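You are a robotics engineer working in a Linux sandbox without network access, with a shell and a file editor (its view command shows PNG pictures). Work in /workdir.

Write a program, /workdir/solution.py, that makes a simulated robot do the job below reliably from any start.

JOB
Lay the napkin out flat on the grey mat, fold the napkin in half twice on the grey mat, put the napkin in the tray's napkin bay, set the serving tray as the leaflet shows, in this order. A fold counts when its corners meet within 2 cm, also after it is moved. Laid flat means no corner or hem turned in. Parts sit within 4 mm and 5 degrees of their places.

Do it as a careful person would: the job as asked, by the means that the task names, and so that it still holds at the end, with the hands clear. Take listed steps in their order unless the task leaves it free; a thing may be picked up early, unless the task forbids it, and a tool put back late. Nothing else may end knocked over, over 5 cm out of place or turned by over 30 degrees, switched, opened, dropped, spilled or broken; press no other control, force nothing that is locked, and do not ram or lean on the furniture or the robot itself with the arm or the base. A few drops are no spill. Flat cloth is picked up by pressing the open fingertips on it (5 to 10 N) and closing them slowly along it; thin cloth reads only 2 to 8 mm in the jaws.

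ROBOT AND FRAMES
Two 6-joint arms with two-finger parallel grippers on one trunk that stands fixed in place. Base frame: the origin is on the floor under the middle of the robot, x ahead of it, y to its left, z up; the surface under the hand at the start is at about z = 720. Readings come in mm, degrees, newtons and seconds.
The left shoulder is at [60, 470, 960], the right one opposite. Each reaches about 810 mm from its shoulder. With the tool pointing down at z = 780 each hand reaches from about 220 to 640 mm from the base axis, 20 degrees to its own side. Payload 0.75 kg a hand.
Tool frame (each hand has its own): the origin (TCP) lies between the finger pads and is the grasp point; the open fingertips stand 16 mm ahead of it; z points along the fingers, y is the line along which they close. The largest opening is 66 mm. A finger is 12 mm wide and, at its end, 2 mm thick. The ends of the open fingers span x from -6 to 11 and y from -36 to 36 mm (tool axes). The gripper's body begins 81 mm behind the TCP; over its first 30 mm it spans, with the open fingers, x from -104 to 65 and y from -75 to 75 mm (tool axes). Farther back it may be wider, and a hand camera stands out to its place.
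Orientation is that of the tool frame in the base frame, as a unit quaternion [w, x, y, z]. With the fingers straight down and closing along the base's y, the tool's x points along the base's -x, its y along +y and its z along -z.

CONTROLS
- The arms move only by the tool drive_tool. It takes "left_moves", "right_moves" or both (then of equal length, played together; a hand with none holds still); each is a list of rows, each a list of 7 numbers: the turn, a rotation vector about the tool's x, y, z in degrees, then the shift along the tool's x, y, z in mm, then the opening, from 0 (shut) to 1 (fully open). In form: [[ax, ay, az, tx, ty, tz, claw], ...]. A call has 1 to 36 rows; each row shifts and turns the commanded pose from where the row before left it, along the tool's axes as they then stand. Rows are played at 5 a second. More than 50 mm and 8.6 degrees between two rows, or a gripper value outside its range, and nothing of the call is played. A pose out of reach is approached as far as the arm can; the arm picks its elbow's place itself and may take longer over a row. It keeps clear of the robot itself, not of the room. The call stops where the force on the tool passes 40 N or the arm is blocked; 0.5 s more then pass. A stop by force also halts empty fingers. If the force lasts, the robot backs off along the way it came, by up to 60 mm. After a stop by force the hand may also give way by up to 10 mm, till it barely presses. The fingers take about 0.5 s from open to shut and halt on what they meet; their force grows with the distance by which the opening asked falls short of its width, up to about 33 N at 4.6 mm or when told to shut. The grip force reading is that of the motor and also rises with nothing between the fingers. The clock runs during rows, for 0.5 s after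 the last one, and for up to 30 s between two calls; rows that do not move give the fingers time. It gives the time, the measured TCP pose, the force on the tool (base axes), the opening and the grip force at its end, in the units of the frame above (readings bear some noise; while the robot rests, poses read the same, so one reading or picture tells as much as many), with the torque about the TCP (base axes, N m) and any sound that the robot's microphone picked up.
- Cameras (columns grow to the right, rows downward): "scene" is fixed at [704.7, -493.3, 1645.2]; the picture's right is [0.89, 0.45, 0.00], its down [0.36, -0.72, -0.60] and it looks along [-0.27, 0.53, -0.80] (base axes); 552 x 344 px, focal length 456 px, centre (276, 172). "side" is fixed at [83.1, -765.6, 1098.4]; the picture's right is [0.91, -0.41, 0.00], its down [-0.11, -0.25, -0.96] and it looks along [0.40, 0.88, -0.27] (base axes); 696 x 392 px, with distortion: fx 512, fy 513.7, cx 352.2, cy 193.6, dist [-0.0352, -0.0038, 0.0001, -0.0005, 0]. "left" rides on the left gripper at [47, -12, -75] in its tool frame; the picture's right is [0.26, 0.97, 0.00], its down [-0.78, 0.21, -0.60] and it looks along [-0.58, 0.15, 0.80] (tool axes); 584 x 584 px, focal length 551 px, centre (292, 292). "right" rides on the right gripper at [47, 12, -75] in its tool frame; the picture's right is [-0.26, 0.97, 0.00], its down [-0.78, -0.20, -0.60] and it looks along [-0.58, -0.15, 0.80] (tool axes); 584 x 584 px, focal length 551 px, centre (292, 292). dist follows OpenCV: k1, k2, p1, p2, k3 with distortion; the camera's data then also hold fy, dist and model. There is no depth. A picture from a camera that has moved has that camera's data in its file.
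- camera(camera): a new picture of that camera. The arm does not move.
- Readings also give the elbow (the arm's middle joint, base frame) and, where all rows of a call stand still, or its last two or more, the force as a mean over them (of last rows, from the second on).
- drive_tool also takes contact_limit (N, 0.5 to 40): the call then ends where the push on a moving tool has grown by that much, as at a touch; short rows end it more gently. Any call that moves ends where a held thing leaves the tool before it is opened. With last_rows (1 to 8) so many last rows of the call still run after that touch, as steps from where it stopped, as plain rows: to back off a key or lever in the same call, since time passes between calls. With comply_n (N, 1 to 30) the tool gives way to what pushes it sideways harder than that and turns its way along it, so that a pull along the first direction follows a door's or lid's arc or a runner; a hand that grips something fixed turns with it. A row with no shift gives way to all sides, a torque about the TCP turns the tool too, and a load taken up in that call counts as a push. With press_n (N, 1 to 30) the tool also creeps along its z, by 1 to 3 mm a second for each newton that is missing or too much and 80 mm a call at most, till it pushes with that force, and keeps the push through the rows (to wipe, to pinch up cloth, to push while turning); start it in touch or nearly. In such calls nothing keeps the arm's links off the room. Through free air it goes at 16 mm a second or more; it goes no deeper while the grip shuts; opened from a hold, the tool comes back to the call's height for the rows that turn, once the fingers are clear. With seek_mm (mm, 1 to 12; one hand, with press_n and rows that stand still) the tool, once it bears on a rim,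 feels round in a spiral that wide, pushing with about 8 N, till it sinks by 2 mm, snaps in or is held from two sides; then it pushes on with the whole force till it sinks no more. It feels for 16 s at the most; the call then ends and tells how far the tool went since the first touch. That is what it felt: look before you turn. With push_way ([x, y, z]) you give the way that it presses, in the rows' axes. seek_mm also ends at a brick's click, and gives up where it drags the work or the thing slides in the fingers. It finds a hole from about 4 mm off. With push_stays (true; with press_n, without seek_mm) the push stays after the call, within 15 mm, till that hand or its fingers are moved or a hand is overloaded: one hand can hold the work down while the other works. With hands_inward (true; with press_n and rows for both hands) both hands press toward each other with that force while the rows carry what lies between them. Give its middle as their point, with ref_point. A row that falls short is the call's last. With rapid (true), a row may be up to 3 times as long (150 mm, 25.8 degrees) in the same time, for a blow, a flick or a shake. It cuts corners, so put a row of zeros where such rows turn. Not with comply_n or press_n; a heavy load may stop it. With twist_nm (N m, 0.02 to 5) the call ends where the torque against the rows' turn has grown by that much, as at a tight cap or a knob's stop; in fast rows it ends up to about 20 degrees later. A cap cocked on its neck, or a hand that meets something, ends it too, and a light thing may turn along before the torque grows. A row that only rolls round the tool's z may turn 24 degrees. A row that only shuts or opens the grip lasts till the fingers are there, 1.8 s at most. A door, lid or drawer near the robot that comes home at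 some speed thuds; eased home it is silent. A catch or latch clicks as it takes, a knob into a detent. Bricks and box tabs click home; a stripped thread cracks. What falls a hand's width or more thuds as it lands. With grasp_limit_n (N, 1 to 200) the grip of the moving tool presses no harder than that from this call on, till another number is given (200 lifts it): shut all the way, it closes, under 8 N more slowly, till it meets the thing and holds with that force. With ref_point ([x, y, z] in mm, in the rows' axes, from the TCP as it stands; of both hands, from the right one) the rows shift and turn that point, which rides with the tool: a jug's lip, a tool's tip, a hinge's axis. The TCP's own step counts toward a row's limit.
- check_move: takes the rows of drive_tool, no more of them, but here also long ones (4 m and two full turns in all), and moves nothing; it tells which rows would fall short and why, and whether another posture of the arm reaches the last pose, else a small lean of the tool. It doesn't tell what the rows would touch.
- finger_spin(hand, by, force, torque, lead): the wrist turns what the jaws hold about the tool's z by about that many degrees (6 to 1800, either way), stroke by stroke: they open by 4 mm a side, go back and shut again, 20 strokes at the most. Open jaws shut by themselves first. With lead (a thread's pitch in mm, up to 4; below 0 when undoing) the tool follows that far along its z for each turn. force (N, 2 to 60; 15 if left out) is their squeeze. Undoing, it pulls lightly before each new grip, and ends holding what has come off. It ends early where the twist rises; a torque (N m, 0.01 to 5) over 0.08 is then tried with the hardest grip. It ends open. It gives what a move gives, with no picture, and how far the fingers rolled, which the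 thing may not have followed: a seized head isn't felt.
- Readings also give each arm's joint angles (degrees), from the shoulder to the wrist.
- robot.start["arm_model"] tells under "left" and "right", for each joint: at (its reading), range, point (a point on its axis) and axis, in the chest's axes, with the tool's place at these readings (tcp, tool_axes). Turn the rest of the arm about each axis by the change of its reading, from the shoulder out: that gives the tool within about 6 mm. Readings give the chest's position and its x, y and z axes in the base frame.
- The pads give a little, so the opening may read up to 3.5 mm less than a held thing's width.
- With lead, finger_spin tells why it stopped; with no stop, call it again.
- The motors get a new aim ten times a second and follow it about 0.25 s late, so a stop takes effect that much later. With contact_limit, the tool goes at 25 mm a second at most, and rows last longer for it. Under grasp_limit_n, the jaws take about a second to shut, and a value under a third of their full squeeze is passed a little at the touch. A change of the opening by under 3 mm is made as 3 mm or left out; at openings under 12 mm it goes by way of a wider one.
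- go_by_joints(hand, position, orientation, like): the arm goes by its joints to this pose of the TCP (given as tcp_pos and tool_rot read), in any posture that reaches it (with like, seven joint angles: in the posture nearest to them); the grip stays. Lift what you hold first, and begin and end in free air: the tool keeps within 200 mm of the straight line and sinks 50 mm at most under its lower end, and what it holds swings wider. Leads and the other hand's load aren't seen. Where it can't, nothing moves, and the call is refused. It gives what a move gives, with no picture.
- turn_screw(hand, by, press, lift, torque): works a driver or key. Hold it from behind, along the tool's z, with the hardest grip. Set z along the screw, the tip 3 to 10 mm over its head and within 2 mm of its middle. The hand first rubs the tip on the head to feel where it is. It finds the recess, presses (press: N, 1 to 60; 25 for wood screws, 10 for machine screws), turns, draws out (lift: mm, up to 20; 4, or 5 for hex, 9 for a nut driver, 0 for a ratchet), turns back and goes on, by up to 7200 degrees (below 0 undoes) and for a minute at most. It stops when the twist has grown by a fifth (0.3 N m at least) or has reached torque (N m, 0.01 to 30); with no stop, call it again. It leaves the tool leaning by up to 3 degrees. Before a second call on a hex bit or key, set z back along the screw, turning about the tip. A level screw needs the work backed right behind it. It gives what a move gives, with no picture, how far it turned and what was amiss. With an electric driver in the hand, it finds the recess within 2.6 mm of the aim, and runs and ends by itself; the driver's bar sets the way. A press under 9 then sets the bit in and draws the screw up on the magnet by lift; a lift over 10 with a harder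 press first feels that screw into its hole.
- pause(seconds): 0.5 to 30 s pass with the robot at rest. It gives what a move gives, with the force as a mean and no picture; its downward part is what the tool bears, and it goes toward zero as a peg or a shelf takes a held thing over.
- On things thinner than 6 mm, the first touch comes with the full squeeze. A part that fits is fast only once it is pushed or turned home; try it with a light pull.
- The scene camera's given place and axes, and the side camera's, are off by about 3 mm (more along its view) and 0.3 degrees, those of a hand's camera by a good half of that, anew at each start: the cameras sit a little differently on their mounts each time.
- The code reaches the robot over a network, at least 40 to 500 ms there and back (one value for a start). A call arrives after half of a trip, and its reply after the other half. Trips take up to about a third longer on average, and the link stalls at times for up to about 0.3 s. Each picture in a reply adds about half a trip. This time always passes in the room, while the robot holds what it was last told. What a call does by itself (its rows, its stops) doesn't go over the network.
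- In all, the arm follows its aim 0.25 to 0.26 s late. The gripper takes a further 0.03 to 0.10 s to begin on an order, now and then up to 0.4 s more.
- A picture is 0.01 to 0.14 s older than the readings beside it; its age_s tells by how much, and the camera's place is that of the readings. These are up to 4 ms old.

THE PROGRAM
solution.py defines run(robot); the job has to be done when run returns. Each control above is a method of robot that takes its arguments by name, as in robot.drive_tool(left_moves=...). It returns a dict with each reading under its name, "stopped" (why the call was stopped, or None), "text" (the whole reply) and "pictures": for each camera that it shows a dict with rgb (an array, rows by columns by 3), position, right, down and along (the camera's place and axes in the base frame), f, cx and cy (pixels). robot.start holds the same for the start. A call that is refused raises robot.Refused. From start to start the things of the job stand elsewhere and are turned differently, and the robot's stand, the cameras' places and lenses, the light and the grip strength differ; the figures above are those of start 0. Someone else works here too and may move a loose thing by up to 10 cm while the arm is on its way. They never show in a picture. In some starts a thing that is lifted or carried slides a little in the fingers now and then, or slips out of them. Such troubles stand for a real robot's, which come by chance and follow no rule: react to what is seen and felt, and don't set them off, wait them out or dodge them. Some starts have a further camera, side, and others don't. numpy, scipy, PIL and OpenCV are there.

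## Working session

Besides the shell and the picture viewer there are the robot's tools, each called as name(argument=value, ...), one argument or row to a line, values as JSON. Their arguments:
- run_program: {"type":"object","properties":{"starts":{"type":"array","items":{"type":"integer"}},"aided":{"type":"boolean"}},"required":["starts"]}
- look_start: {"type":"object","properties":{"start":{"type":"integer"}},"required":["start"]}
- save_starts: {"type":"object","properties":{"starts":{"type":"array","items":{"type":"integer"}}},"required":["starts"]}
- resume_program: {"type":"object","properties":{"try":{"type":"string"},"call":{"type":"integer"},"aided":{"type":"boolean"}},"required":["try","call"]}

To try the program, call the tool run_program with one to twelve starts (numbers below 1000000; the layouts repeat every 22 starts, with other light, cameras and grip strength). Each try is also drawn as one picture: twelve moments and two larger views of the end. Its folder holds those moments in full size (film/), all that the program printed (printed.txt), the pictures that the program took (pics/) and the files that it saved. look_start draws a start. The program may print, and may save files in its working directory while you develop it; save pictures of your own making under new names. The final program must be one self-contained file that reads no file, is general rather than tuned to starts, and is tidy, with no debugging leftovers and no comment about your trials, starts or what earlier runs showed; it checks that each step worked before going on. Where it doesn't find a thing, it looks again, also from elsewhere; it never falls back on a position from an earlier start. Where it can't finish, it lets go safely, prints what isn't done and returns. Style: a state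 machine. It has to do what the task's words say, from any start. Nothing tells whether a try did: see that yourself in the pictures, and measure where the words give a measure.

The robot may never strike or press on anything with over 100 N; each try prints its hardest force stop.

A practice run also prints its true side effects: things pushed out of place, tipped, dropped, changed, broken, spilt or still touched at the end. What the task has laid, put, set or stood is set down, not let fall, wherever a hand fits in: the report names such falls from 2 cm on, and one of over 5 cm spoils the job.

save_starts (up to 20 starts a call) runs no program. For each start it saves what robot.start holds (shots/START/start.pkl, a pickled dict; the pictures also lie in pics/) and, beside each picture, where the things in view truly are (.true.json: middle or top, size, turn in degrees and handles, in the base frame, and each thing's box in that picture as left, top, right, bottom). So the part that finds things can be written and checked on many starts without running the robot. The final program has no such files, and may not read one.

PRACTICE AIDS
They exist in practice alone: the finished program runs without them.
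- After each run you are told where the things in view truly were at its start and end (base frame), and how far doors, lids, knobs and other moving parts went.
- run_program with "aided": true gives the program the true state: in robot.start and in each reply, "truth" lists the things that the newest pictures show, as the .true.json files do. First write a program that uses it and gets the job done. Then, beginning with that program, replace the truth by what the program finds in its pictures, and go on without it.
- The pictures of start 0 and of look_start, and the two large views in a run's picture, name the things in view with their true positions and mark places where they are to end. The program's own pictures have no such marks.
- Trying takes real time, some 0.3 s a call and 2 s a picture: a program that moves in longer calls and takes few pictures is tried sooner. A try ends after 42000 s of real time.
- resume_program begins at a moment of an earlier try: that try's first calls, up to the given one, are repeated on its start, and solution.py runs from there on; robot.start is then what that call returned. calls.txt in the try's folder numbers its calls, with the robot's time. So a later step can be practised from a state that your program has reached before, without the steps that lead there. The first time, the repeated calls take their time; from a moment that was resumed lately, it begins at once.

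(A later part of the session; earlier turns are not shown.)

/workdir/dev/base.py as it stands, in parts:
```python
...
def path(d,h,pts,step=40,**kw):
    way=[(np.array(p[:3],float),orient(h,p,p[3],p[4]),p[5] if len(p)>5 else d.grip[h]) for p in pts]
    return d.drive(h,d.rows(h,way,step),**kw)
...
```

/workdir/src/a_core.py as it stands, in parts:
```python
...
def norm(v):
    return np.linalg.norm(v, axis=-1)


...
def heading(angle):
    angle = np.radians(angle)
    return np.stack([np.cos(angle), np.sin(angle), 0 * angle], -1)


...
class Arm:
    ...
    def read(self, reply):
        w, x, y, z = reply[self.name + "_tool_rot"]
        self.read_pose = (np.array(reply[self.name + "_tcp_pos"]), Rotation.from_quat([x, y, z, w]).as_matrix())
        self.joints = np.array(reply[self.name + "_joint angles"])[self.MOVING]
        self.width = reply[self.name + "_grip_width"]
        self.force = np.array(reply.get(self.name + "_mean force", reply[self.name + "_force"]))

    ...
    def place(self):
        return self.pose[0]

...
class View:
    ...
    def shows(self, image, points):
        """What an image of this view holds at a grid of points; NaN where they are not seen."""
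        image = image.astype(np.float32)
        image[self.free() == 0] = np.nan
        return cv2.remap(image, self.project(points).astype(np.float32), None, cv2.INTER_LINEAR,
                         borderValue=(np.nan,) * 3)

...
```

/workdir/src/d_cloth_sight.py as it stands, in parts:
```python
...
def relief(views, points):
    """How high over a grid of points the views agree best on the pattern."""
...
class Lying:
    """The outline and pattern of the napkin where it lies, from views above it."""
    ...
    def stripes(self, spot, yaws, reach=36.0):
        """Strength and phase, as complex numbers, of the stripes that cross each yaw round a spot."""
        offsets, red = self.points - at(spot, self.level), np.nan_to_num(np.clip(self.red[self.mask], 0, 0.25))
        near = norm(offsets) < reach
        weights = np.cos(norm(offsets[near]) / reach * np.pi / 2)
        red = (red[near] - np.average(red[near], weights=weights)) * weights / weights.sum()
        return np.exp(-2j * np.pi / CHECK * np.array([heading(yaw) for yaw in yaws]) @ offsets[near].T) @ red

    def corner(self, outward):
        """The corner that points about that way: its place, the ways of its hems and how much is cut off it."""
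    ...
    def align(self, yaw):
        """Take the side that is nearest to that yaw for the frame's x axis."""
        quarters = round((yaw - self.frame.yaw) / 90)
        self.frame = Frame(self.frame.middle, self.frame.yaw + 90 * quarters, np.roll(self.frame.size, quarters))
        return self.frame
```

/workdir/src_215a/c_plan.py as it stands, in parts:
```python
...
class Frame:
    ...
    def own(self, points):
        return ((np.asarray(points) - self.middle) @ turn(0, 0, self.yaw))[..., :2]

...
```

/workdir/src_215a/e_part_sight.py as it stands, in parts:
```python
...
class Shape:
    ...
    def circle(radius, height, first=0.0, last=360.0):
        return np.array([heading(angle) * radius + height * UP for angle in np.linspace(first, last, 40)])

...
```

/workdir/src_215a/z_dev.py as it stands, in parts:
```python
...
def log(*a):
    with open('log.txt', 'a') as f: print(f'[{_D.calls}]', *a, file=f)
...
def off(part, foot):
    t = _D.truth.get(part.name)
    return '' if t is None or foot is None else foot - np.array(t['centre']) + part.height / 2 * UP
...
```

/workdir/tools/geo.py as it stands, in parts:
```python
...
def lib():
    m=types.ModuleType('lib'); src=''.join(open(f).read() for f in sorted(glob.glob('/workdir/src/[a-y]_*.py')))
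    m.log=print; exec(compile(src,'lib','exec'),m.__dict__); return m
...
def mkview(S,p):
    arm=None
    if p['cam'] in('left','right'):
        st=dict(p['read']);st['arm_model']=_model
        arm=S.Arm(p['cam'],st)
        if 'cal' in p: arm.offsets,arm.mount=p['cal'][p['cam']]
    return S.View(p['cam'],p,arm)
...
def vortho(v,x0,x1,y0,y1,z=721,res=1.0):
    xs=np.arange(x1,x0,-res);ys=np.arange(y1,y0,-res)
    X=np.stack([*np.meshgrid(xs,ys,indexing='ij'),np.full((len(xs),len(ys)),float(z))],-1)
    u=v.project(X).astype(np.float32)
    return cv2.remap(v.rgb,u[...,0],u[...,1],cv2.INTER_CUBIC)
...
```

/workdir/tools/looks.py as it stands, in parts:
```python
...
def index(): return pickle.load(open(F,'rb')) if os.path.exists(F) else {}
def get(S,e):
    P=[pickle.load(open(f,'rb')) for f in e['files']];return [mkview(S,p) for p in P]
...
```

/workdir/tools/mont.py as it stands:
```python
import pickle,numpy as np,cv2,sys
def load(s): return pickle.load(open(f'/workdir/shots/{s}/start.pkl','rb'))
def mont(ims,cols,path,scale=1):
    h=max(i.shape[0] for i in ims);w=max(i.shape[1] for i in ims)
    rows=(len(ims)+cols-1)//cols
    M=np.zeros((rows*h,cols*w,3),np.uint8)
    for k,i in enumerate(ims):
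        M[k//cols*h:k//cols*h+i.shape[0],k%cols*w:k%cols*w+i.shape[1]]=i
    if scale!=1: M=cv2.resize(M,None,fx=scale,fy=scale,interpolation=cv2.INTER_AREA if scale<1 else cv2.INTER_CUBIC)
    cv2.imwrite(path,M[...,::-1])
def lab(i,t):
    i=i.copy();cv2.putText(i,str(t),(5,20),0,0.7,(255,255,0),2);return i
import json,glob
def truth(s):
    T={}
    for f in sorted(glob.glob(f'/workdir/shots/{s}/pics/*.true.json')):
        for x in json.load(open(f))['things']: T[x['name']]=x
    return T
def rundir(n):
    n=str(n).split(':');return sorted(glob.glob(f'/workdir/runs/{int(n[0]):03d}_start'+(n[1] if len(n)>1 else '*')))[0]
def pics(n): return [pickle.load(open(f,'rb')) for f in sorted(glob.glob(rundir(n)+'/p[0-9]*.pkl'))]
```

View /workdir/view/a.png

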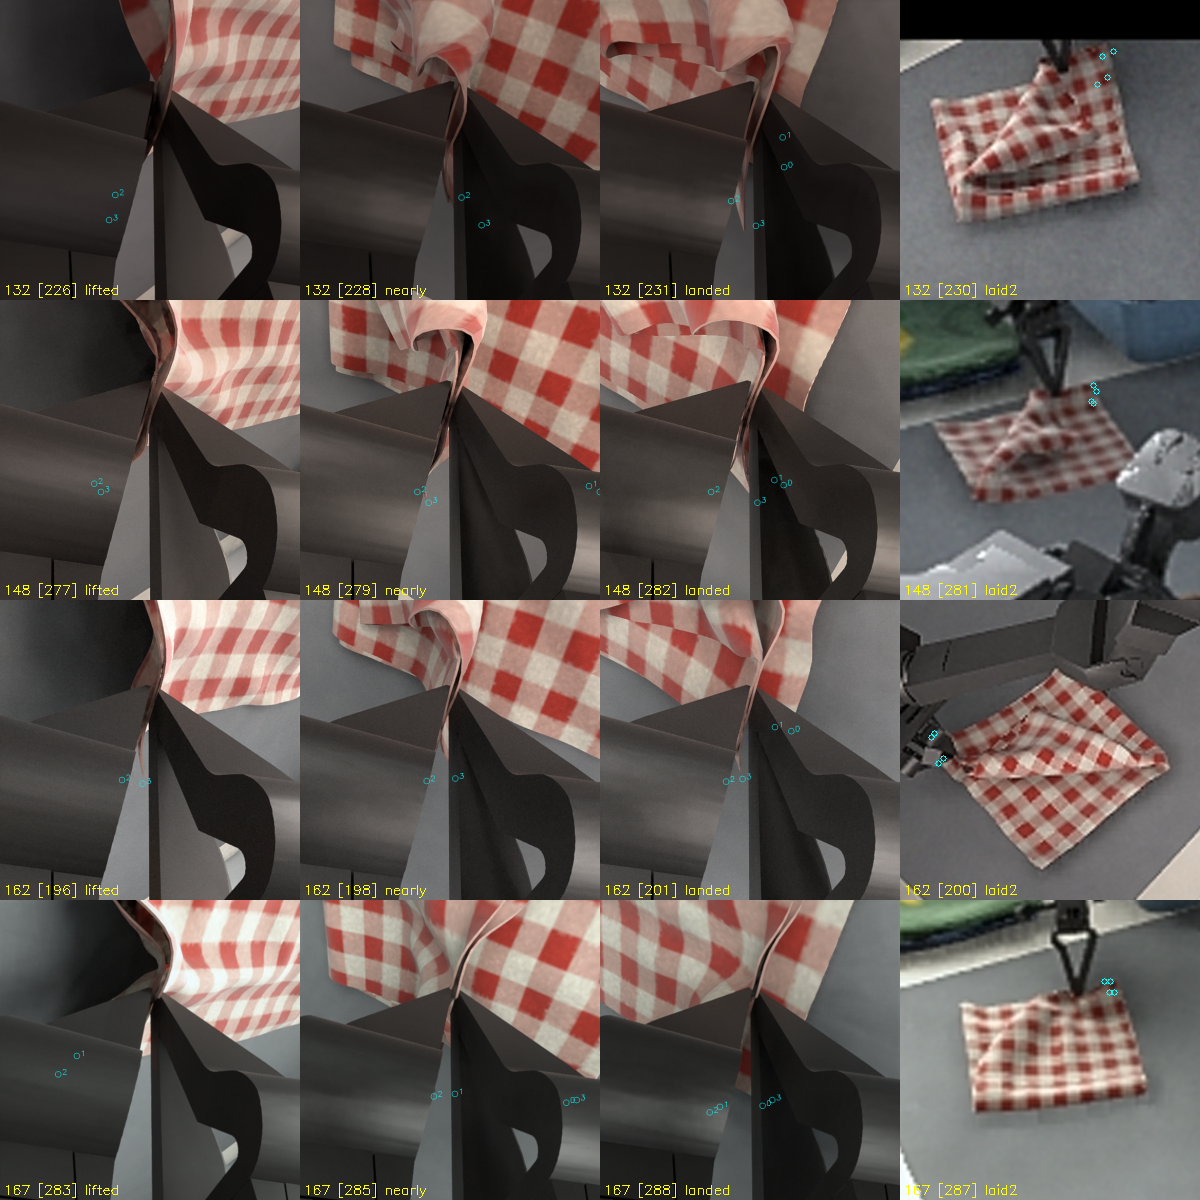

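```bash
cd /workdir && cat > tools/line.py <<'E'
import sys;sys.path.insert(0,'/workdir/tools')
from geo import *
S=lib();ims=[]
for rid in sys.argv[1].split():
    P=[p for p in pics(rid) if p['state']=='pinch_hem' and p['cam']=='left']
    txt=open(rundir(rid)+'/log.txt').read().split('== pinch_hem')[1]
    m=re.search(r'pinch \[(.*?)\] tips \[(.*?)\]',txt);sp=np.array(m[1].split(),float);d=np.array(m[2].split(),float);print(rid,m[0],re.search('line off.*',txt)[0])
    for p,h in zip(P[-2:],(210,70)):
        res=h/190;im=vortho(mkview(S,p),sp[0]-h,sp[0]+h,sp[1]-h,sp[1]+h,722,res)[:380,:380].copy()
        for q,col in ((sp,(0,255,0)),(sp+d,(0,0,255))): cv2.circle(im,(int((sp[1]+h-q[1])/res),int((sp[0]+h-q[0])/res)),3,col,-1)
        ims.append(lab(im,rid))
mont(ims,4,'/workdir/view/m.png')
E
python3 tools/line.py "216:102 216:132 216:121 216:162"; cp view/m.png view/a.png; python3 tools/tag.py 216:102,132,121,162 "fold_first pinch_hem" "pinched hang laid" 380 230 3; cp view/m.png view/b.png
```

```text
216:102 pinch [543.8 415.3 722.6] tips [1.3 0.  0.2] line off -9.4
216:132 pinch [470.7 449.9 722.3] tips [ 1.  -0.7  0. ] line off -7.7
216:121 pinch [557.2 414.7 720.9] tips [ 0.5 -0.3  0.3] line off -3.3
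216:162 pinch [470.  470.2 721.6] tips [ 1.4  0.6 -0.2] line off -0.3
```

View /workdir/view/a.png

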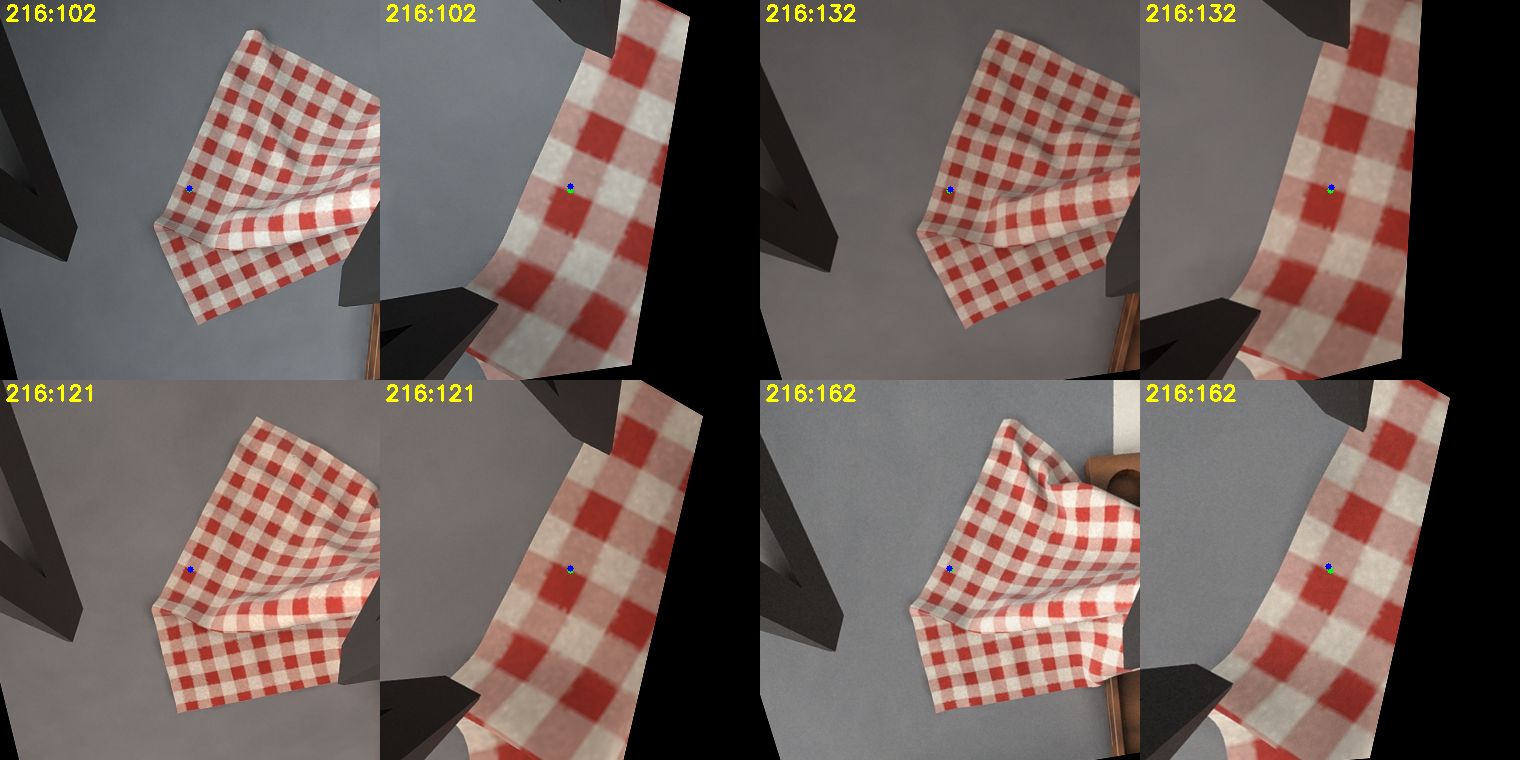

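View /workdir/view/b.png

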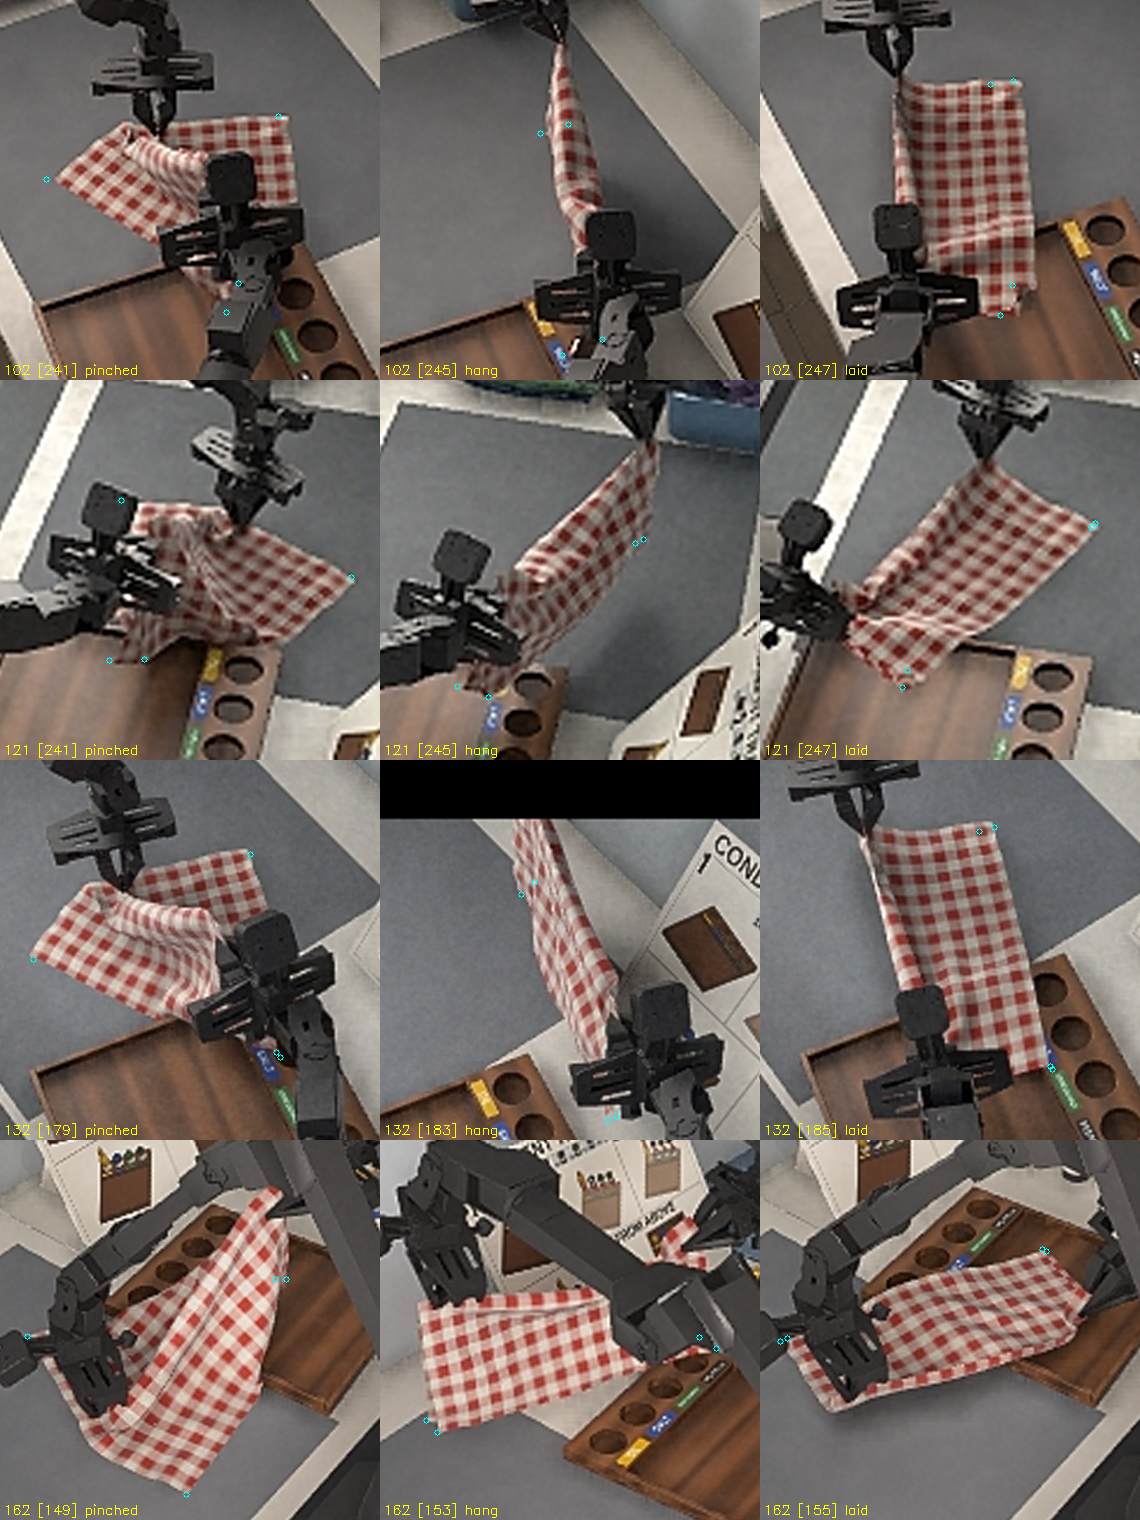

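```bash
cd /workdir && cat > tools/vstrip.py <<'E'
import sys;sys.path.insert(0,'/workdir/tools')
from looks import *
import warnings;warnings.simplefilter('ignore')
S=lib();I=index();K=sorted(I);ims=[]
def layers(n,spot,yaw):
    yaws=yaw+np.arange(-12.,12.1,0.5)
    y=yaws[(np.abs(n.stripes(spot,yaws,44))+np.abs(n.stripes(spot,yaws+90,44))).argmax()]
    way=S.heading(y);o=n.points-spot;runs=o@way;sides=o@np.cross(S.UP,way)
    lanes=[runs[np.abs(sides-s)<1.5] for s in range(-15,16,3)]
    far,near=np.median([l.max() for l in lanes]),np.median([l.min() for l in lanes])
    red=-S.CHECK*np.angle(n.stripes(spot,[y],44)[0])/2/np.pi
    return far-near,far-red,y-yaw
for i,k in enumerate(K):
    e=I[k]
    if e['state']!='settle_strip' or e['c'] is None or str(k[0]) not in sys.argv[1]: continue
    log=open(rundir(f'{k[0]}:{k[1]}')+'/log.txt').read()
    if f"[{e['end']}] == take_end" not in log or '!! take_end' in log.split(f"[{e['end']}] == take_end")[0].split('== fold_first')[-1]: continue
    V=get(S,e);n=S.Lying(V,723);f=n.align(0);c=e['c'];oc=f.own(c);o=np.argsort(oc[:,1])
    out=f"{k[0]}:{k[1]:3d} size {f.size.round()}"
    for side,pair in ((-1,o[:2]),(1,o[2:])):
        pair=sorted(pair);d=np.r_[oc[pair[0]]-oc[pair[1]],c[pair[0],2]-c[pair[1],2]]
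        spot=f.place(f.size[0]/2-62,side*(f.size[1]/2-62),723)
        a=layers(n,spot,f.yaw);b=layers(n,spot,f.yaw+90*side)
        w=lambda x:(x+5)%14.88-5
        out+=f" | {pair[0]}-{pair[1]} {str(d.round().astype(int)):14s} L {a[0]:.0f} ov {w(a[1]):4.0f}{'rl'[int((a[1]+5)//14.88)%2]} skew {a[2]:4.1f} end {w(b[1]):3.0f}{'rl'[int((b[1]+5)//14.88)%2]}"
    print(out)
    X=f.place(np.arange(120,-120,-2.)[:,None],np.arange(210,-210,-2.))
    H=S.relief(V[:2],X);X1=f.place(np.arange(120,-120,-1.25)[:,None],np.arange(210,-210,-1.25),723);im=np.full(X1.shape,np.nan)
    for v in V[::-1]: a=v.shows(v.rgb,X1);im=np.where(np.isfinite(a),a,im)
    ims+=[lab(np.nan_to_num(im).astype(np.uint8),f"{k[0]}:{k[1]}"),cv2.resize(cv2.applyColorMap(((H+2).clip(0,32)*7.9).astype(np.uint8),cv2.COLORMAP_TURBO)[:,:,::-1].copy(),im.shape[1::-1],interpolation=0)]
mont(ims,4,'/workdir/view/m.png')
E
python3 tools/vstrip.py 216; cp view/m.png view/a.png
```

```text
216: 98 size [193. 394.] | 2-3 [  4 -31 -14]  L 180 ov    0l skew -0.5 end   1l | 0-1 [ 0 15  0]     L 184 ov    0l skew  3.0 end   1l
216:102 size [190. 388.] | 2-3 [-15 -28 -22]  L 182 ov    0l skew -0.5 end   7r | 0-1 [30  3  0]     L 184 ov    0l skew  1.5 end   2l
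216:121 size [192. 388.] | 2-3 [  4 -19 -11]  L 179 ov    1l skew -1.0 end   8r | 0-1 [-1  7  0]     L 185 ov    0l skew  1.5 end   1l
216:125 size [195. 387.] | 2-3 [-7 -9 -5]     L 181 ov    2l skew -2.0 end   9r | 0-1 [1 6 1]        L 184 ov    3l skew  3.5 end  -1l
216:132 size [194. 379.] | 2-3 [-5  1 -1]     L 179 ov    0l skew -1.5 end   3r | 0-1 [12  6  0]     L 190 ov    2l skew  1.0 end   2l
216:144 size [193. 393.] | 1-2 [ 5 15  0]     L 183 ov    3l skew  1.0 end  -0l | 0-3 [-14  18  -9]  L 174 ov   -2r skew  5.0 end   0l
216:148 size [190. 386.] | 2-3 [-10  -9  -6]  L 182 ov    2l skew -1.5 end   9r | 0-1 [0 5 0]        L 182 ov    1l skew  3.0 end   1l
216:162 size [192. 384.] | 2-3 [-1 -7 -5]     L 184 ov    1l skew -0.5 end  -5l | 0-1 [-1  9  0]     L 183 ov    0l skew  1.5 end  -1l
216:167 size [190. 382.] | 1-2 [-3  5  1]     L 178 ov    1l skew -0.5 end   4r | 0-3 [ 5 -4  0]     L 181 ov   -2l skew  2.0 end   1l
216:171 size [185. 388.] | 1-2 [-2  6 -7]     L 134 ov    4r skew -0.5 end   3r | 0-3 [-8  4 -5]     L 171 ov    3r skew  1.0 end   2l
```

View /workdir/view/a.png

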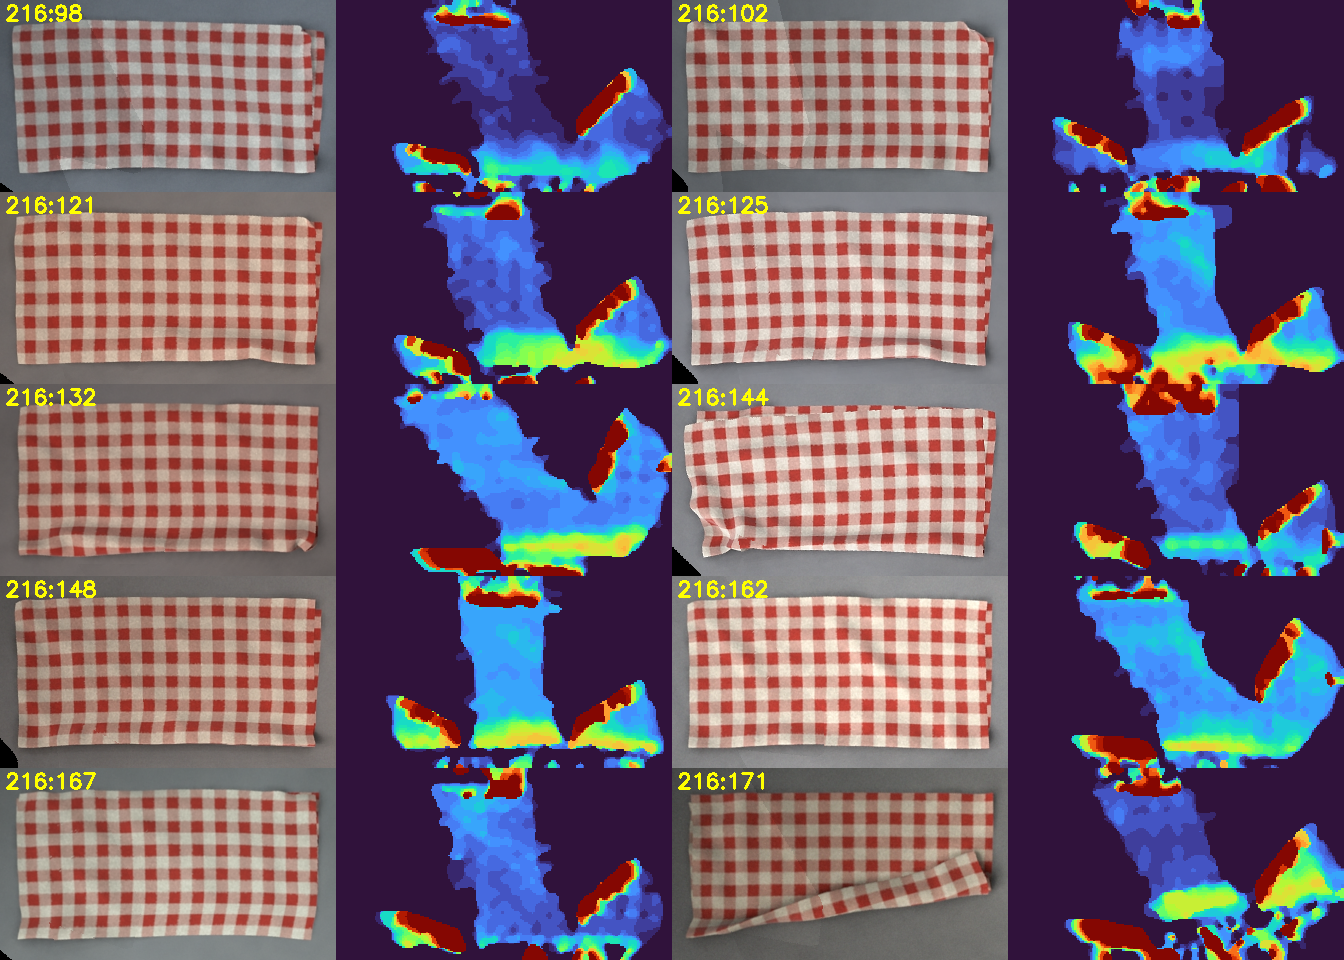

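```bash
cd /workdir && cat > tools/vsq.py <<'E'
import sys;sys.path.insert(0,'/workdir/tools')
from looks import *
import warnings;warnings.simplefilter('ignore')
S=lib();I=index();K=sorted(I);ims=[]
def layers(n,spot,yaw):
    yaws=yaw+np.arange(-12.,12.1,0.5)
    y=yaws[(np.abs(n.stripes(spot,yaws,44))+np.abs(n.stripes(spot,yaws+90,44))).argmax()]
    way=S.heading(y);o=n.points-spot;runs=o@way;sides=o@np.cross(S.UP,way)
    lanes=[runs[np.abs(sides-s)<1.5] for s in range(-15,16,3)]
    far,near=np.median([l.max() for l in lanes]),np.median([l.min() for l in lanes])
    red=-S.CHECK*np.angle(n.stripes(spot,[y],44)[0])/2/np.pi
    return far-near,far-red,y-yaw
for i,k in enumerate(K):
    e=I[k]
    if e['tag']!='stereo' or e['c'] is None or str(k[0]) not in sys.argv[1] or len(e['files'])<3: continue
    log=open(rundir(f'{k[0]}:{k[1]}')+'/log.txt').read()
    if f"[{e['end']}] == open_flap" in log or '!! stow' in log.split(f"[{e['end']}]")[0][-1200:] and e['state']!='check_bay': continue
    lv=726 if e['state']=='check_bay' else 720
    V=get(S,e);n=S.Lying(V,lv+5);f=n.align(90);c=e['c'];oc=f.own(c);oc-=oc.mean(0)
    out=f"{k[0]}:{k[1]:3d} {e['state'][6:9]} gap {np.linalg.norm(c[:,None]-c,axis=-1).max():3.0f} u{oc[:,0].round().astype(int)} v{(-oc[:,1]).round().astype(int)}".ljust(62)+f" size {f.size.round().astype(int)}"
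    w=lambda x:(x+5)%29.76-5
    for du,dv,ys in ((60,60,(0,-90)),(125,60,(-90,)),(60,125,(0,))):
        spot=f.place(f.size[0]/2-du,dv-f.size[1]/2,lv+5)
        for y in ys:
            a=layers(n,spot,f.yaw+y);out+=f" |{'uv'[y<0]} {a[0]:.0f} ov {w(a[1]):2.0f} {a[2]:2.0f}"
    steps=np.arange(0,186,2.);H=S.relief(V,f.place(steps-f.size[0]/2,f.size[1]/2-steps[:,None],lv))
    print(out,'cut',round(n.corner(f.yaw-45)[2]),np.percentile(H[15:-8,25:-8],(50,90,98)).round())
    X1=f.place(np.arange(115,-115,-1.),np.arange(-115,115,1.)[:,None],lv+5);im=np.full(X1.shape,np.nan)
    for v in V[::-1]: a=v.shows(v.rgb,X1);im=np.where(np.isfinite(a),a,im)
    ims+=[lab(np.nan_to_num(im).astype(np.uint8),f"{k[0]}:{k[1]} {np.linalg.norm(c[:,None]-c,axis=-1).max():.0f}")]
mont(ims,7,'/workdir/view/m.png')
E
python3 tools/vsq.py "214 216"; cp view/m.png view/a.png
```

```text
214: 46 squ gap  58 u[ 7 -5 -2  1] v[ 22  22  -9 -35]          size [193 197] |u 188 ov  1  7 |v 186 ov -2  7 |v 190 ov 22  6 |u 190 ov 18 -12 cut 21 [ 9. 27. 35.]
214: 46 bay gap  54 u[ 9 -4 -3 -2] v[ 20  19  -7 -33]          size [204 204] |u 202 ov 14  5 |v 198 ov -3  5 |v 197 ov 22  7 |u 200 ov 22  5 cut 21 [ 9. 15. 17.]
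214: 46 bay gap  54 u[ 9 -4 -3 -2] v[ 20  20  -7 -33]          size [204 206] |u 202 ov 14  6 |v 200 ov -2  6 |v 198 ov 23  7 |u 200 ov 21  4 cut 20 [ 8. 13. 15.]
214: 47 squ gap  37 u[ 4  1 -4 -2] v[ 19 -18   2  -3]          size [193 201] |u 187 ov  4 -3 |v 196 ov 19 -3 |v 191 ov 19 -2 |u 187 ov  4 -2 cut 9 [ 4. 13. 20.]
214: 47 bay gap  36 u[ 3  5 -5 -2] v[ 18 -18   3  -3]          size [188 217] |u 184 ov  5 -12 |v 208 ov -5 -12 |v 189 ov 22 -4 |u 184 ov  0 -6 cut 21 [ 7. 20. 21.]
214: 47 bay gap  36 u[ 3  7 -7 -2] v[ 19 -17   1  -3]          size [213 213] |u 190 ov 11 -10 |v 203 ov 22 -10 |v 168 ov 23 -8 |u 196 ov 17 -6 cut 16 [ 4.  7. 12.]
214: 48 squ gap  44 u[ 7  2 -8  0] v[ 20 -22 -20  22]          size [204 207] |u 197 ov 22 12 |v 204 ov  3 12 |v 198 ov 15 10 |u 198 ov  3  8 cut 6 [ 8. 13. 24.]
214: 48 bay gap  39 u[ 7 -1 -9  2] v[ 18 -19 -15  16]          size [199 230] |u 189 ov 14  8 |v 211 ov -1  8 |v 197 ov 14  6 |u 194 ov 21  6 cut 14 [5. 7. 7.]
214: 48 bay gap  40 u[  8  -2 -10   2] v[ 18 -20 -16  18]      size [212 222] |u 204 ov -1  4 |v 212 ov  1  4 |v 212 ov 18  4 |u 206 ov  6  3 cut 18 [5. 6. 7.]
214: 49 squ gap  46 u[10  2 -3 -9] v[ 20  17 -15 -21]          size [208 188] |u 197 ov 19 10 |v 183 ov  4 10 |v 187 ov 22 12 |u 202 ov 20 -12 cut 6 [ 8. 26. 31.]
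214: 49 bay gap  46 u[ 11   6 -10  -7] v[ 20  15 -13 -22]      size [212 199] |u 203 ov -1 10 |v 187 ov  3 10 |v 195 ov 21 10 |u 210 ov  2 -12 cut 23 [ 7. 26. 30.]
214: 72 squ gap  25 u[ 5 -6 10 -8] v[  7   9  -4 -13]          size [194 194] |u 186 ov  1  2 |v 183 ov 11  2 |v 185 ov  8  2 |u 183 ov  1 -3 cut 11 [ 7. 14. 17.]
214: 72 bay gap  35 u[ 14   7  -5 -15] v[  6   6   0 -12]      size [202 197] |u 192 ov 18 -0 |v 191 ov  8 -0 |v 186 ov  7  1 |u 194 ov 20 -0 cut 8 [4. 6. 8.]
214: 72 bay gap  34 u[ 13   6  -4 -15] v[  6   7  -1 -12]      size [207 206] |u 191 ov 16  1 |v 195 ov 12  1 |v 189 ov  9  2 |u 193 ov 20  2 cut 25 [3. 6. 7.]
214: 73 squ gap  35 u[14 -8 -8  2] v[-12  15  12 -15]          size [200 197] |u 191 ov 24  6 |v 191 ov 24  6 |v 188 ov 14  7 |u 183 ov 23  4 cut 24 [ 4. 14. 21.]
214: 73 bay gap  28 u[  9  -1   2 -11] v[-12  13  10 -12]      size [197 203] |u 193 ov  2  3 |v 194 ov 20  3 |v 188 ov 14  4 |u 191 ov  5  4 cut 16 [ 6. 10. 14.]
214: 73 bay gap  29 u[  9  -1   1 -10] v[-13  13  10 -11]      size [213 205] |u 192 ov  3  0 |v 198 ov 22  0 |v 192 ov 16  2 |u 196 ov 10  0 cut 10 [3. 7. 9.]
216: 98 squ gap 127 u[ -9 -24  56 -23] v[ 30  28 -70  13]      size [217 200] |u 159 ov  1 -10 |v 141 ov 10 -10 |v 199 ov 16 12 |u 181 ov  6 12 cut 16 [ 6. 15. 20.]
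216:102 squ gap  47 u[ 3 -2  4 -4] v[ 19 -11 -13   5]          size [199 197] |u 191 ov  3  4 |v 182 ov  4  4 |v 183 ov  3  2 |u 186 ov  1  2 cut 18 [ 7. 15. 20.]
216:102 bay gap  41 u[ 4  4 -3 -5] v[ 16 -15  -6   5]          size [204 194] |u 192 ov  4 -0 |v 188 ov  5 -0 |v 187 ov  5 -2 |u 191 ov  4 -0 cut 11 [ 7.  9. 12.]
216:102 bay gap  41 u[ 4  3 -3 -5] v[ 16 -15  -6   5]          size [195 202] |u 183 ov -4  1 |v 188 ov  5  1 |v 187 ov  4  0 |u 191 ov  4  0 cut 10 [ 5.  8. 10.]
216:121 squ gap  31 u[ -8 -14  15   7] v[ 0  2 -3  1]          size [199 198] |u 189 ov -0 -2 |v 183 ov  4 -2 |v 185 ov  4 -0 |u 186 ov -0 -2 cut 3 [3. 6. 9.]
216:121 bay gap  11 u[-2 -5  3  3] v[ 0  0  0 -1]              size [200 196] |u 194 ov  3 -1 |v 192 ov  9 -1 |v 186 ov  5 -1 |u 192 ov  2 -0 cut 4 [4. 6. 7.]
216:121 bay gap  12 u[-2 -6  4  4] v[ 0  0  0 -1]              size [198 194] |u 186 ov -3 -2 |v 186 ov  3 -2 |v 186 ov  5 -2 |u 190 ov  3 -1 cut 19 [5. 7. 8.]
216:125 squ gap  20 u[ 2 -4 -2  4] v[ 2  1 -7  4]              size [196 192] |u 188 ov  5  1 |v 182 ov  8  1 |v 180 ov  8  2 |u 184 ov  5 -0 cut 4 [ 6.  9. 22.]
216:125 bay gap  25 u[ 11   7 -11  -8] v[ 0 -1 -5  6]          size [203 195] |u 193 ov 21 -4 |v 190 ov  8 -4 |v 184 ov  9 -2 |u 196 ov 22 -4 cut 12 [ 7.  9. 14.]
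216:132 squ gap  26 u[-5 -9  3 11] v[  5 -11   0   6]          size [193 196] |u 188 ov  5 -4 |v 155 ov  9 -4 |v 189 ov 14 -5 |u 181 ov  1 -5 cut 5 [ 6. 13. 32.]
216:132 bay gap  22 u[ 0  0 -6  7] v[  4 -14   2   7]          size [205 197] |u 196 ov 12 -6 |v 193 ov  9 -6 |v 190 ov 14 -6 |u 192 ov  7 -6 cut 9 [ 5.  7. 22.]
216:144 squ gap  25 u[  6  -2   5 -10] v[-15   8   6   1]      size [194 196] |u 187 ov  2 -2 |v 187 ov  1 -2 |v 182 ov  3 -2 |u 186 ov  3 -3 cut 8 [ 7. 12. 17.]
216:144 bay gap  31 u[ 8 -4 -4  0] v[-15   8   9  -2]          size [200 198] |u 194 ov  5 -4 |v 191 ov  3 -4 |v 183 ov  2 -1 |u 189 ov  3 -4 cut 12 [ 7. 13. 18.]
216:144 bay gap  34 u[14 -7 -7  0] v[-17   8   9   0]          size [208 202] |u 203 ov 17 -2 |v 193 ov  4 -2 |v 185 ov  3 -3 |u 199 ov 12 -4 cut 21 [ 7. 10. 15.]
216:148 squ gap  19 u[ 2 -3 -2  3] v[ 5  6 -8 -3]              size [196 191] |u 190 ov  6  3 |v 184 ov 12  3 |v 180 ov  6  3 |u 187 ov 10 -2 cut 8 [ 4. 12. 23.]
216:162 squ gap  10 u[ 2 -6  2  1] v[-4 -3  3  3]              size [192 196] |u 186 ov  2 -2 |v 180 ov  2 -2 |v 186 ov  5 -1 |u 184 ov  1 -2 cut 5 [ 5. 14. 17.]
216:162 bay gap  11 u[ 3  0 -3  1] v[-4 -6  4  6]              size [195 198] |u 188 ov  4 -3 |v 192 ov  4 -3 |v 190 ov  7 -3 |u 188 ov  3 -4 cut 7 [4. 6. 7.]
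216:167 squ gap  15 u[ 2  1 -7  5] v[ 2 -2  4 -3]              size [193 193] |u 188 ov 11 -4 |v 185 ov -1 -4 |v 187 ov  3 -3 |u 185 ov  9  2 cut 11 [ 9. 25. 28.]
216:167 bay gap  32 u[ 11 -10 -16  15] v[ 2 -3  3 -2]          size [216 200] |u 194 ov -4 -10 |v 189 ov -1 -10 |v 187 ov  2 -6 |u 198 ov  5  2 cut 16 [ 5. 20. 24.]
```

View /workdir/view/a.png

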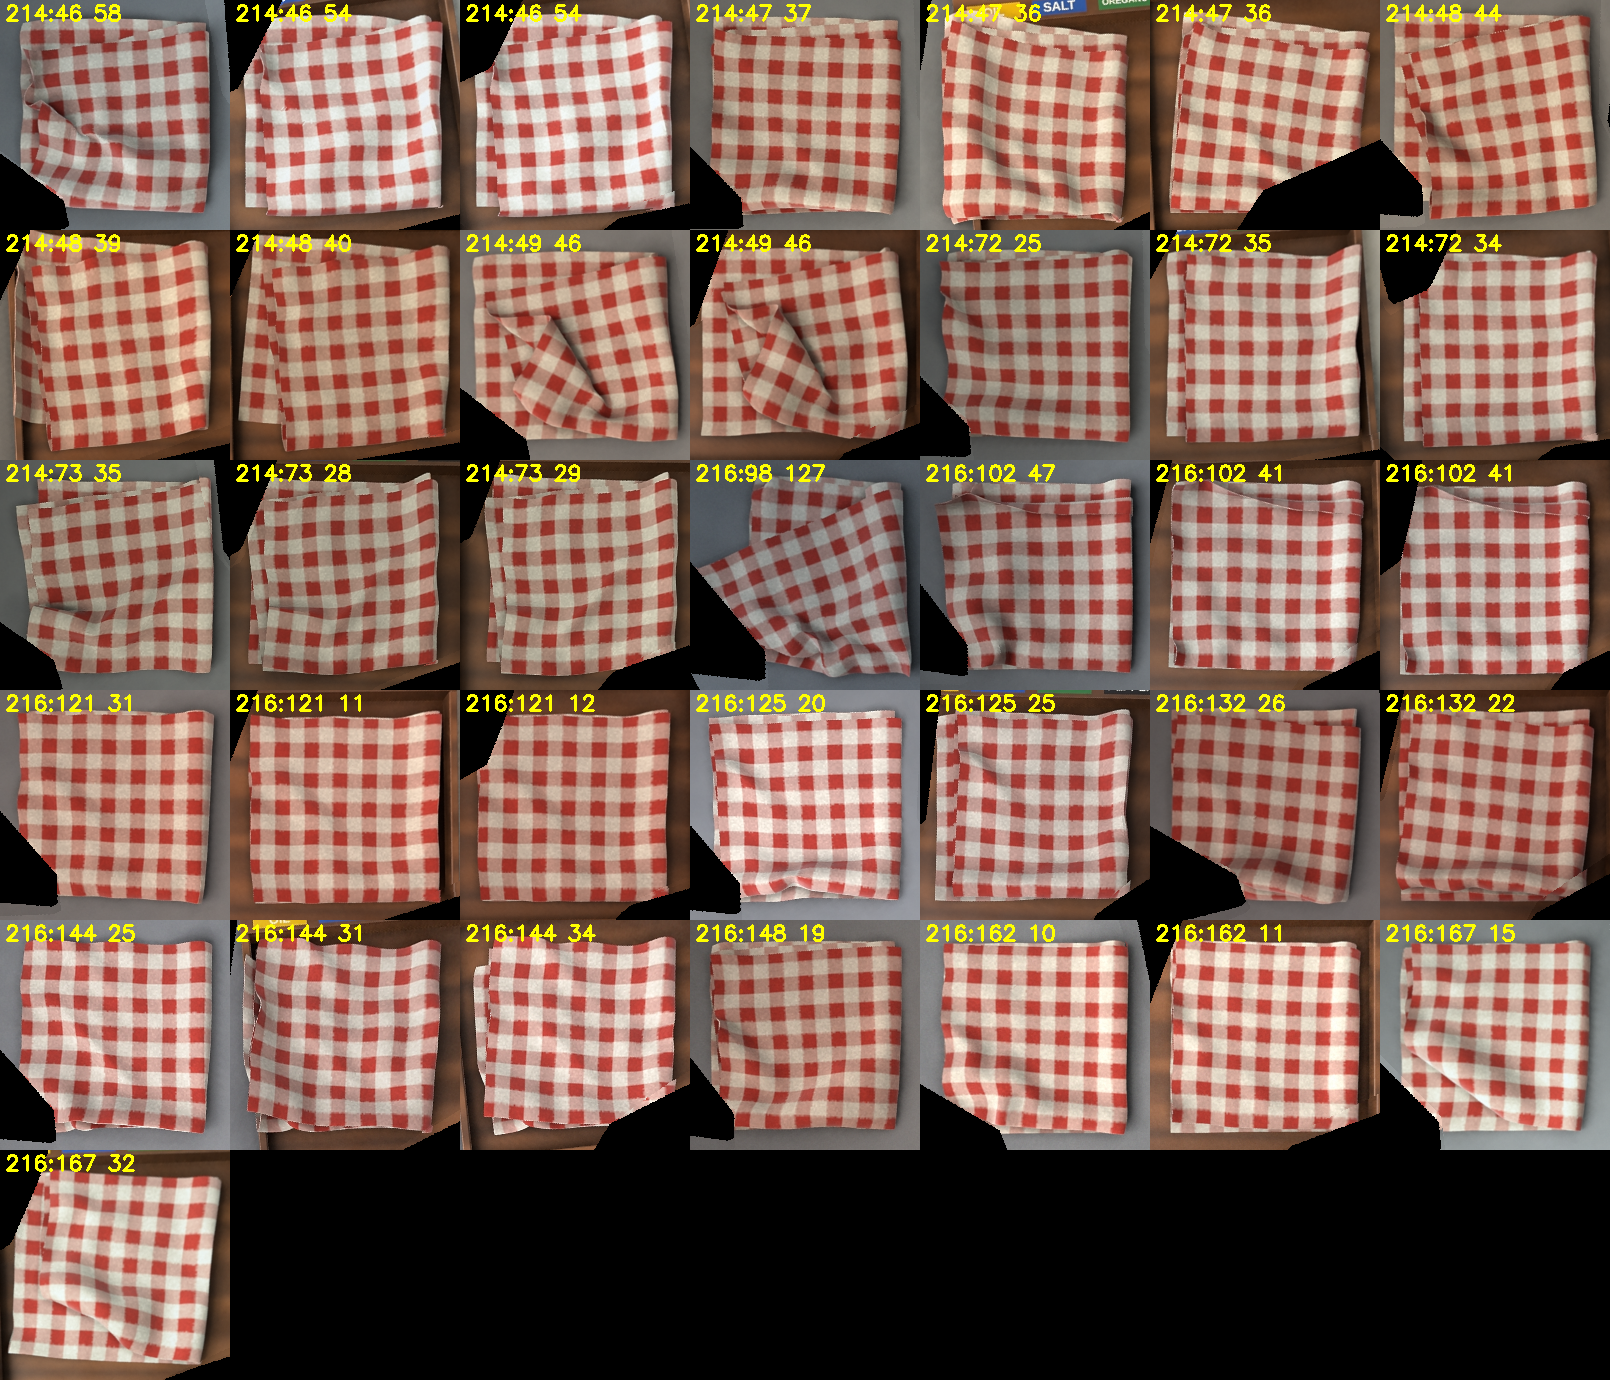

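```bash
cd /workdir && for s in 121 162 125; do awk '/== take_end/{f=1} f' runs/216_start$s/log.txt | grep -E "NAP|frame" | sed -E 's/open.*top/top/; s/gaps.*//' | cut -c1-150; done; python3 - <<'E'
import pickle
I=pickle.load(open('/workdir/looks.pkl','rb'))
for k in sorted(I):
    if k[:2]==(216,121): print(k,I[k]['n']['corners'],I[k]['n']['centre'])
E
```

```text
[292] laid2 NAP [[589, 613, 721], [589, 606, 721], [595, 611, 751], [593, 616, 730]] top 756.0 
[301] square NAP [[589, 613, 721], [589, 606, 721], [600, 616, 732], [595, 618, 721]] top 756.0 
[301]    frame [498.5 547.1 720. ] [199.7 199.4] 78
[311] laid3 NAP [[593, 609, 721], [592, 603, 721], [593, 634, 727], [595, 624, 721]] top 744.0 
[319] square NAP [[580, 620, 721], [581, 613, 721], [579, 643, 727], [582, 634, 721]] top 742.0 
[319]    frame [487.4 550.7 720. ] [199.2 197.6] 84
[328] pinched3 NAP [[580, 620, 721], [581, 613, 721], [579, 643, 727], [582, 634, 721]] top 753.0 
[330] in NAP [[541, 118, 727], [541, 115, 727], [541, 123, 735], [540, 123, 727]] top 778.0 
[338] square NAP [[541, 118, 727], [541, 115, 727], [541, 123, 735], [540, 123, 727]] top 743.0 
[338]    frame [457.  25. 720.] [200. 196.] 90
[353] square NAP [[530, 136, 728], [530, 132, 727], [530, 141, 735], [529, 141, 727]] top 742.0 
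[353]    frame [444.  42. 720.] [198. 194.] 90
[200] laid2 NAP [[515, 740, 721], [516, 732, 721], [525, 730, 756], [529, 732, 747]] top 756.0 
[209] square NAP [[515, 740, 721], [516, 732, 721], [529, 739, 727], [529, 738, 721]] top 756.0 
[209]    frame [419.1 659.8 720. ] [190.7 197.9] 83
[219] laid3 NAP [[515, 740, 721], [516, 732, 721], [522, 739, 724], [522, 739, 721]] top 757.0 
[227] square NAP [[516, 740, 721], [516, 732, 721], [523, 739, 724], [523, 738, 721]] top 744.0 
[227]    frame [418.3 656.  720. ] [192.5 196.3] 84
[236] pinched3 NAP [[516, 740, 721], [516, 732, 721], [524, 739, 724], [524, 739, 721]] top 752.0 
[238] in NAP [[487, 250, 727], [486, 247, 727], [496, 245, 731], [496, 249, 727]] top 758.0 
[246] square NAP [[487, 250, 727], [486, 247, 727], [496, 245, 731], [497, 249, 727]] top 740.0 
[246]    frame [404.  148.8 720. ] [194.8 198.3] 95
[244]    seen NAP [[574, 658, 722], [573, 652, 721], [531, 283, 721], [553, 292, 724]] top 746.0 
[267] laid2 NAP [[573, 668, 721], [572, 661, 721], [560, 644, 761], [585, 665, 735]] top 761.0 
[276] square NAP [[572, 668, 722], [572, 661, 721], [569, 660, 742], [584, 670, 725]] top 756.0 
[276]    frame [484. 579. 720.] [196. 194.] 90
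[286] laid3 NAP [[573, 668, 722], [572, 661, 721], [564, 663, 736], [575, 670, 722]] top 751.0 
[294] square NAP [[573, 668, 722], [572, 661, 721], [564, 663, 737], [575, 670, 722]] top 750.0 
[294]    frame [483. 577. 720.] [196. 192.] 90
[314] square NAP [[573, 668, 722], [572, 661, 721], [564, 663, 736], [575, 670, 722]] top 750.0 
[314]    frame [482.4 575.6 720. ] [196.3 190.2] 91
[334] square NAP [[573, 669, 722], [572, 662, 721], [564, 664, 736], [576, 671, 722]] top 749.0 
[334]    frame [482.2 577.  720. ] [194.4 189. ] 91
[343] pinched3 NAP [[573, 668, 722], [572, 662, 721], [564, 664, 736], [576, 670, 722]] top 764.0 
[345] in NAP [[576, 152, 728], [574, 149, 727], [567, 132, 739], [578, 133, 728]] top 757.0 
[353] square NAP [[576, 152, 728], [574, 149, 727], [567, 132, 739], [578, 133, 728]] top 752.0 
[353]    frame [470.3  77.7 720. ] [203.2 195. ] 79
(216, 121, 256) [[449.0, 103.0, 727.0], [596.0, 444.0, 721.0], [425.0, 509.0, 729.0], [286.0, 178.0, 750.0]] [444.0, 304.0, 726.0]
(216, 121, 267) [[501.0, 244.0, 721.0], [591.0, 616.0, 721.0], [411.0, 654.0, 721.0], [330.0, 295.0, 734.0]] [464.0, 451.0, 722.0]
(216, 121, 297) [[557.0, 438.0, 736.0], [600.0, 616.0, 732.0], [408.0, 647.0, 721.0], [376.0, 483.0, 723.0]] [498.0, 540.0, 726.0]
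(216, 121, 315) [[557.0, 448.0, 730.0], [579.0, 643.0, 727.0], [398.0, 654.0, 723.0], [374.0, 478.0, 721.0]] [482.0, 553.0, 723.0]
(216, 121, 334) [[358.0, -62.0, 737.0], [543.0, -61.0, 739.0], [541.0, 123.0, 735.0], [356.0, 119.0, 730.0]] [453.0, 31.0, 729.0]
(216, 121, 349) [[344.0, -43.0, 738.0], [531.0, -43.0, 740.0], [530.0, 141.0, 735.0], [345.0, 139.0, 730.0]] [441.0, 50.0, 729.0]
```

```bash
cd /workdir && python3 tools/tag.py 216:102,121,125,132,144,148,162 "open_flap" "nip opened" 300 0 4; cp view/m.png view/a.png; awk '/== open_flap/{f=1} /== stow/{f=0} f' runs/216_start148/log.txt | grep -E "toe|nip w|arc|rel|inside" | cut -c1-120; for s in 102 121 125 132 144 162; do awk '/== open_flap/{f=1} /== stow/{f=0} f' runs/216_start$s/log.txt | grep -E "toe" ; done;  python3 tools/relief.py "216:148 216:125" 4 check_square; python3 -c "
import cv2,numpy as np
m=cv2.imread('view/m.png');a=cv2.imread('view/a.png');b=m[:260];a=np.vstack([a,np.pad(b,((0,0),(0,a.shape[1]-b.shape[1]),(0,0)))]);cv2.imwrite('view/a.png',a)"
```

```text
[296]    toe [-0.2  0.   0.1]
[297]    nip w 1.9
[299]    arc 68 end [ 3.  -3.2  2.1]
[308]    rel end (crease,way,up) [[5, 2, -4], [6, -3, -4], [-8, -2, 10], [-3, 3, -2]]
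[308]    inside [ 4. 12. 23.]
[309]    toe [ 2.1 -1.   0.3]
[307]    toe [-1.2  0.1 -1.1]
[282]    toe [ 2.1 -0.4  0.9]
[245]    toe [3.8 0.4 1.6]
[354]    toe [-1.1  0.7 -1. ]
[215]    toe [-0.2 -1.2 -1.1]
```

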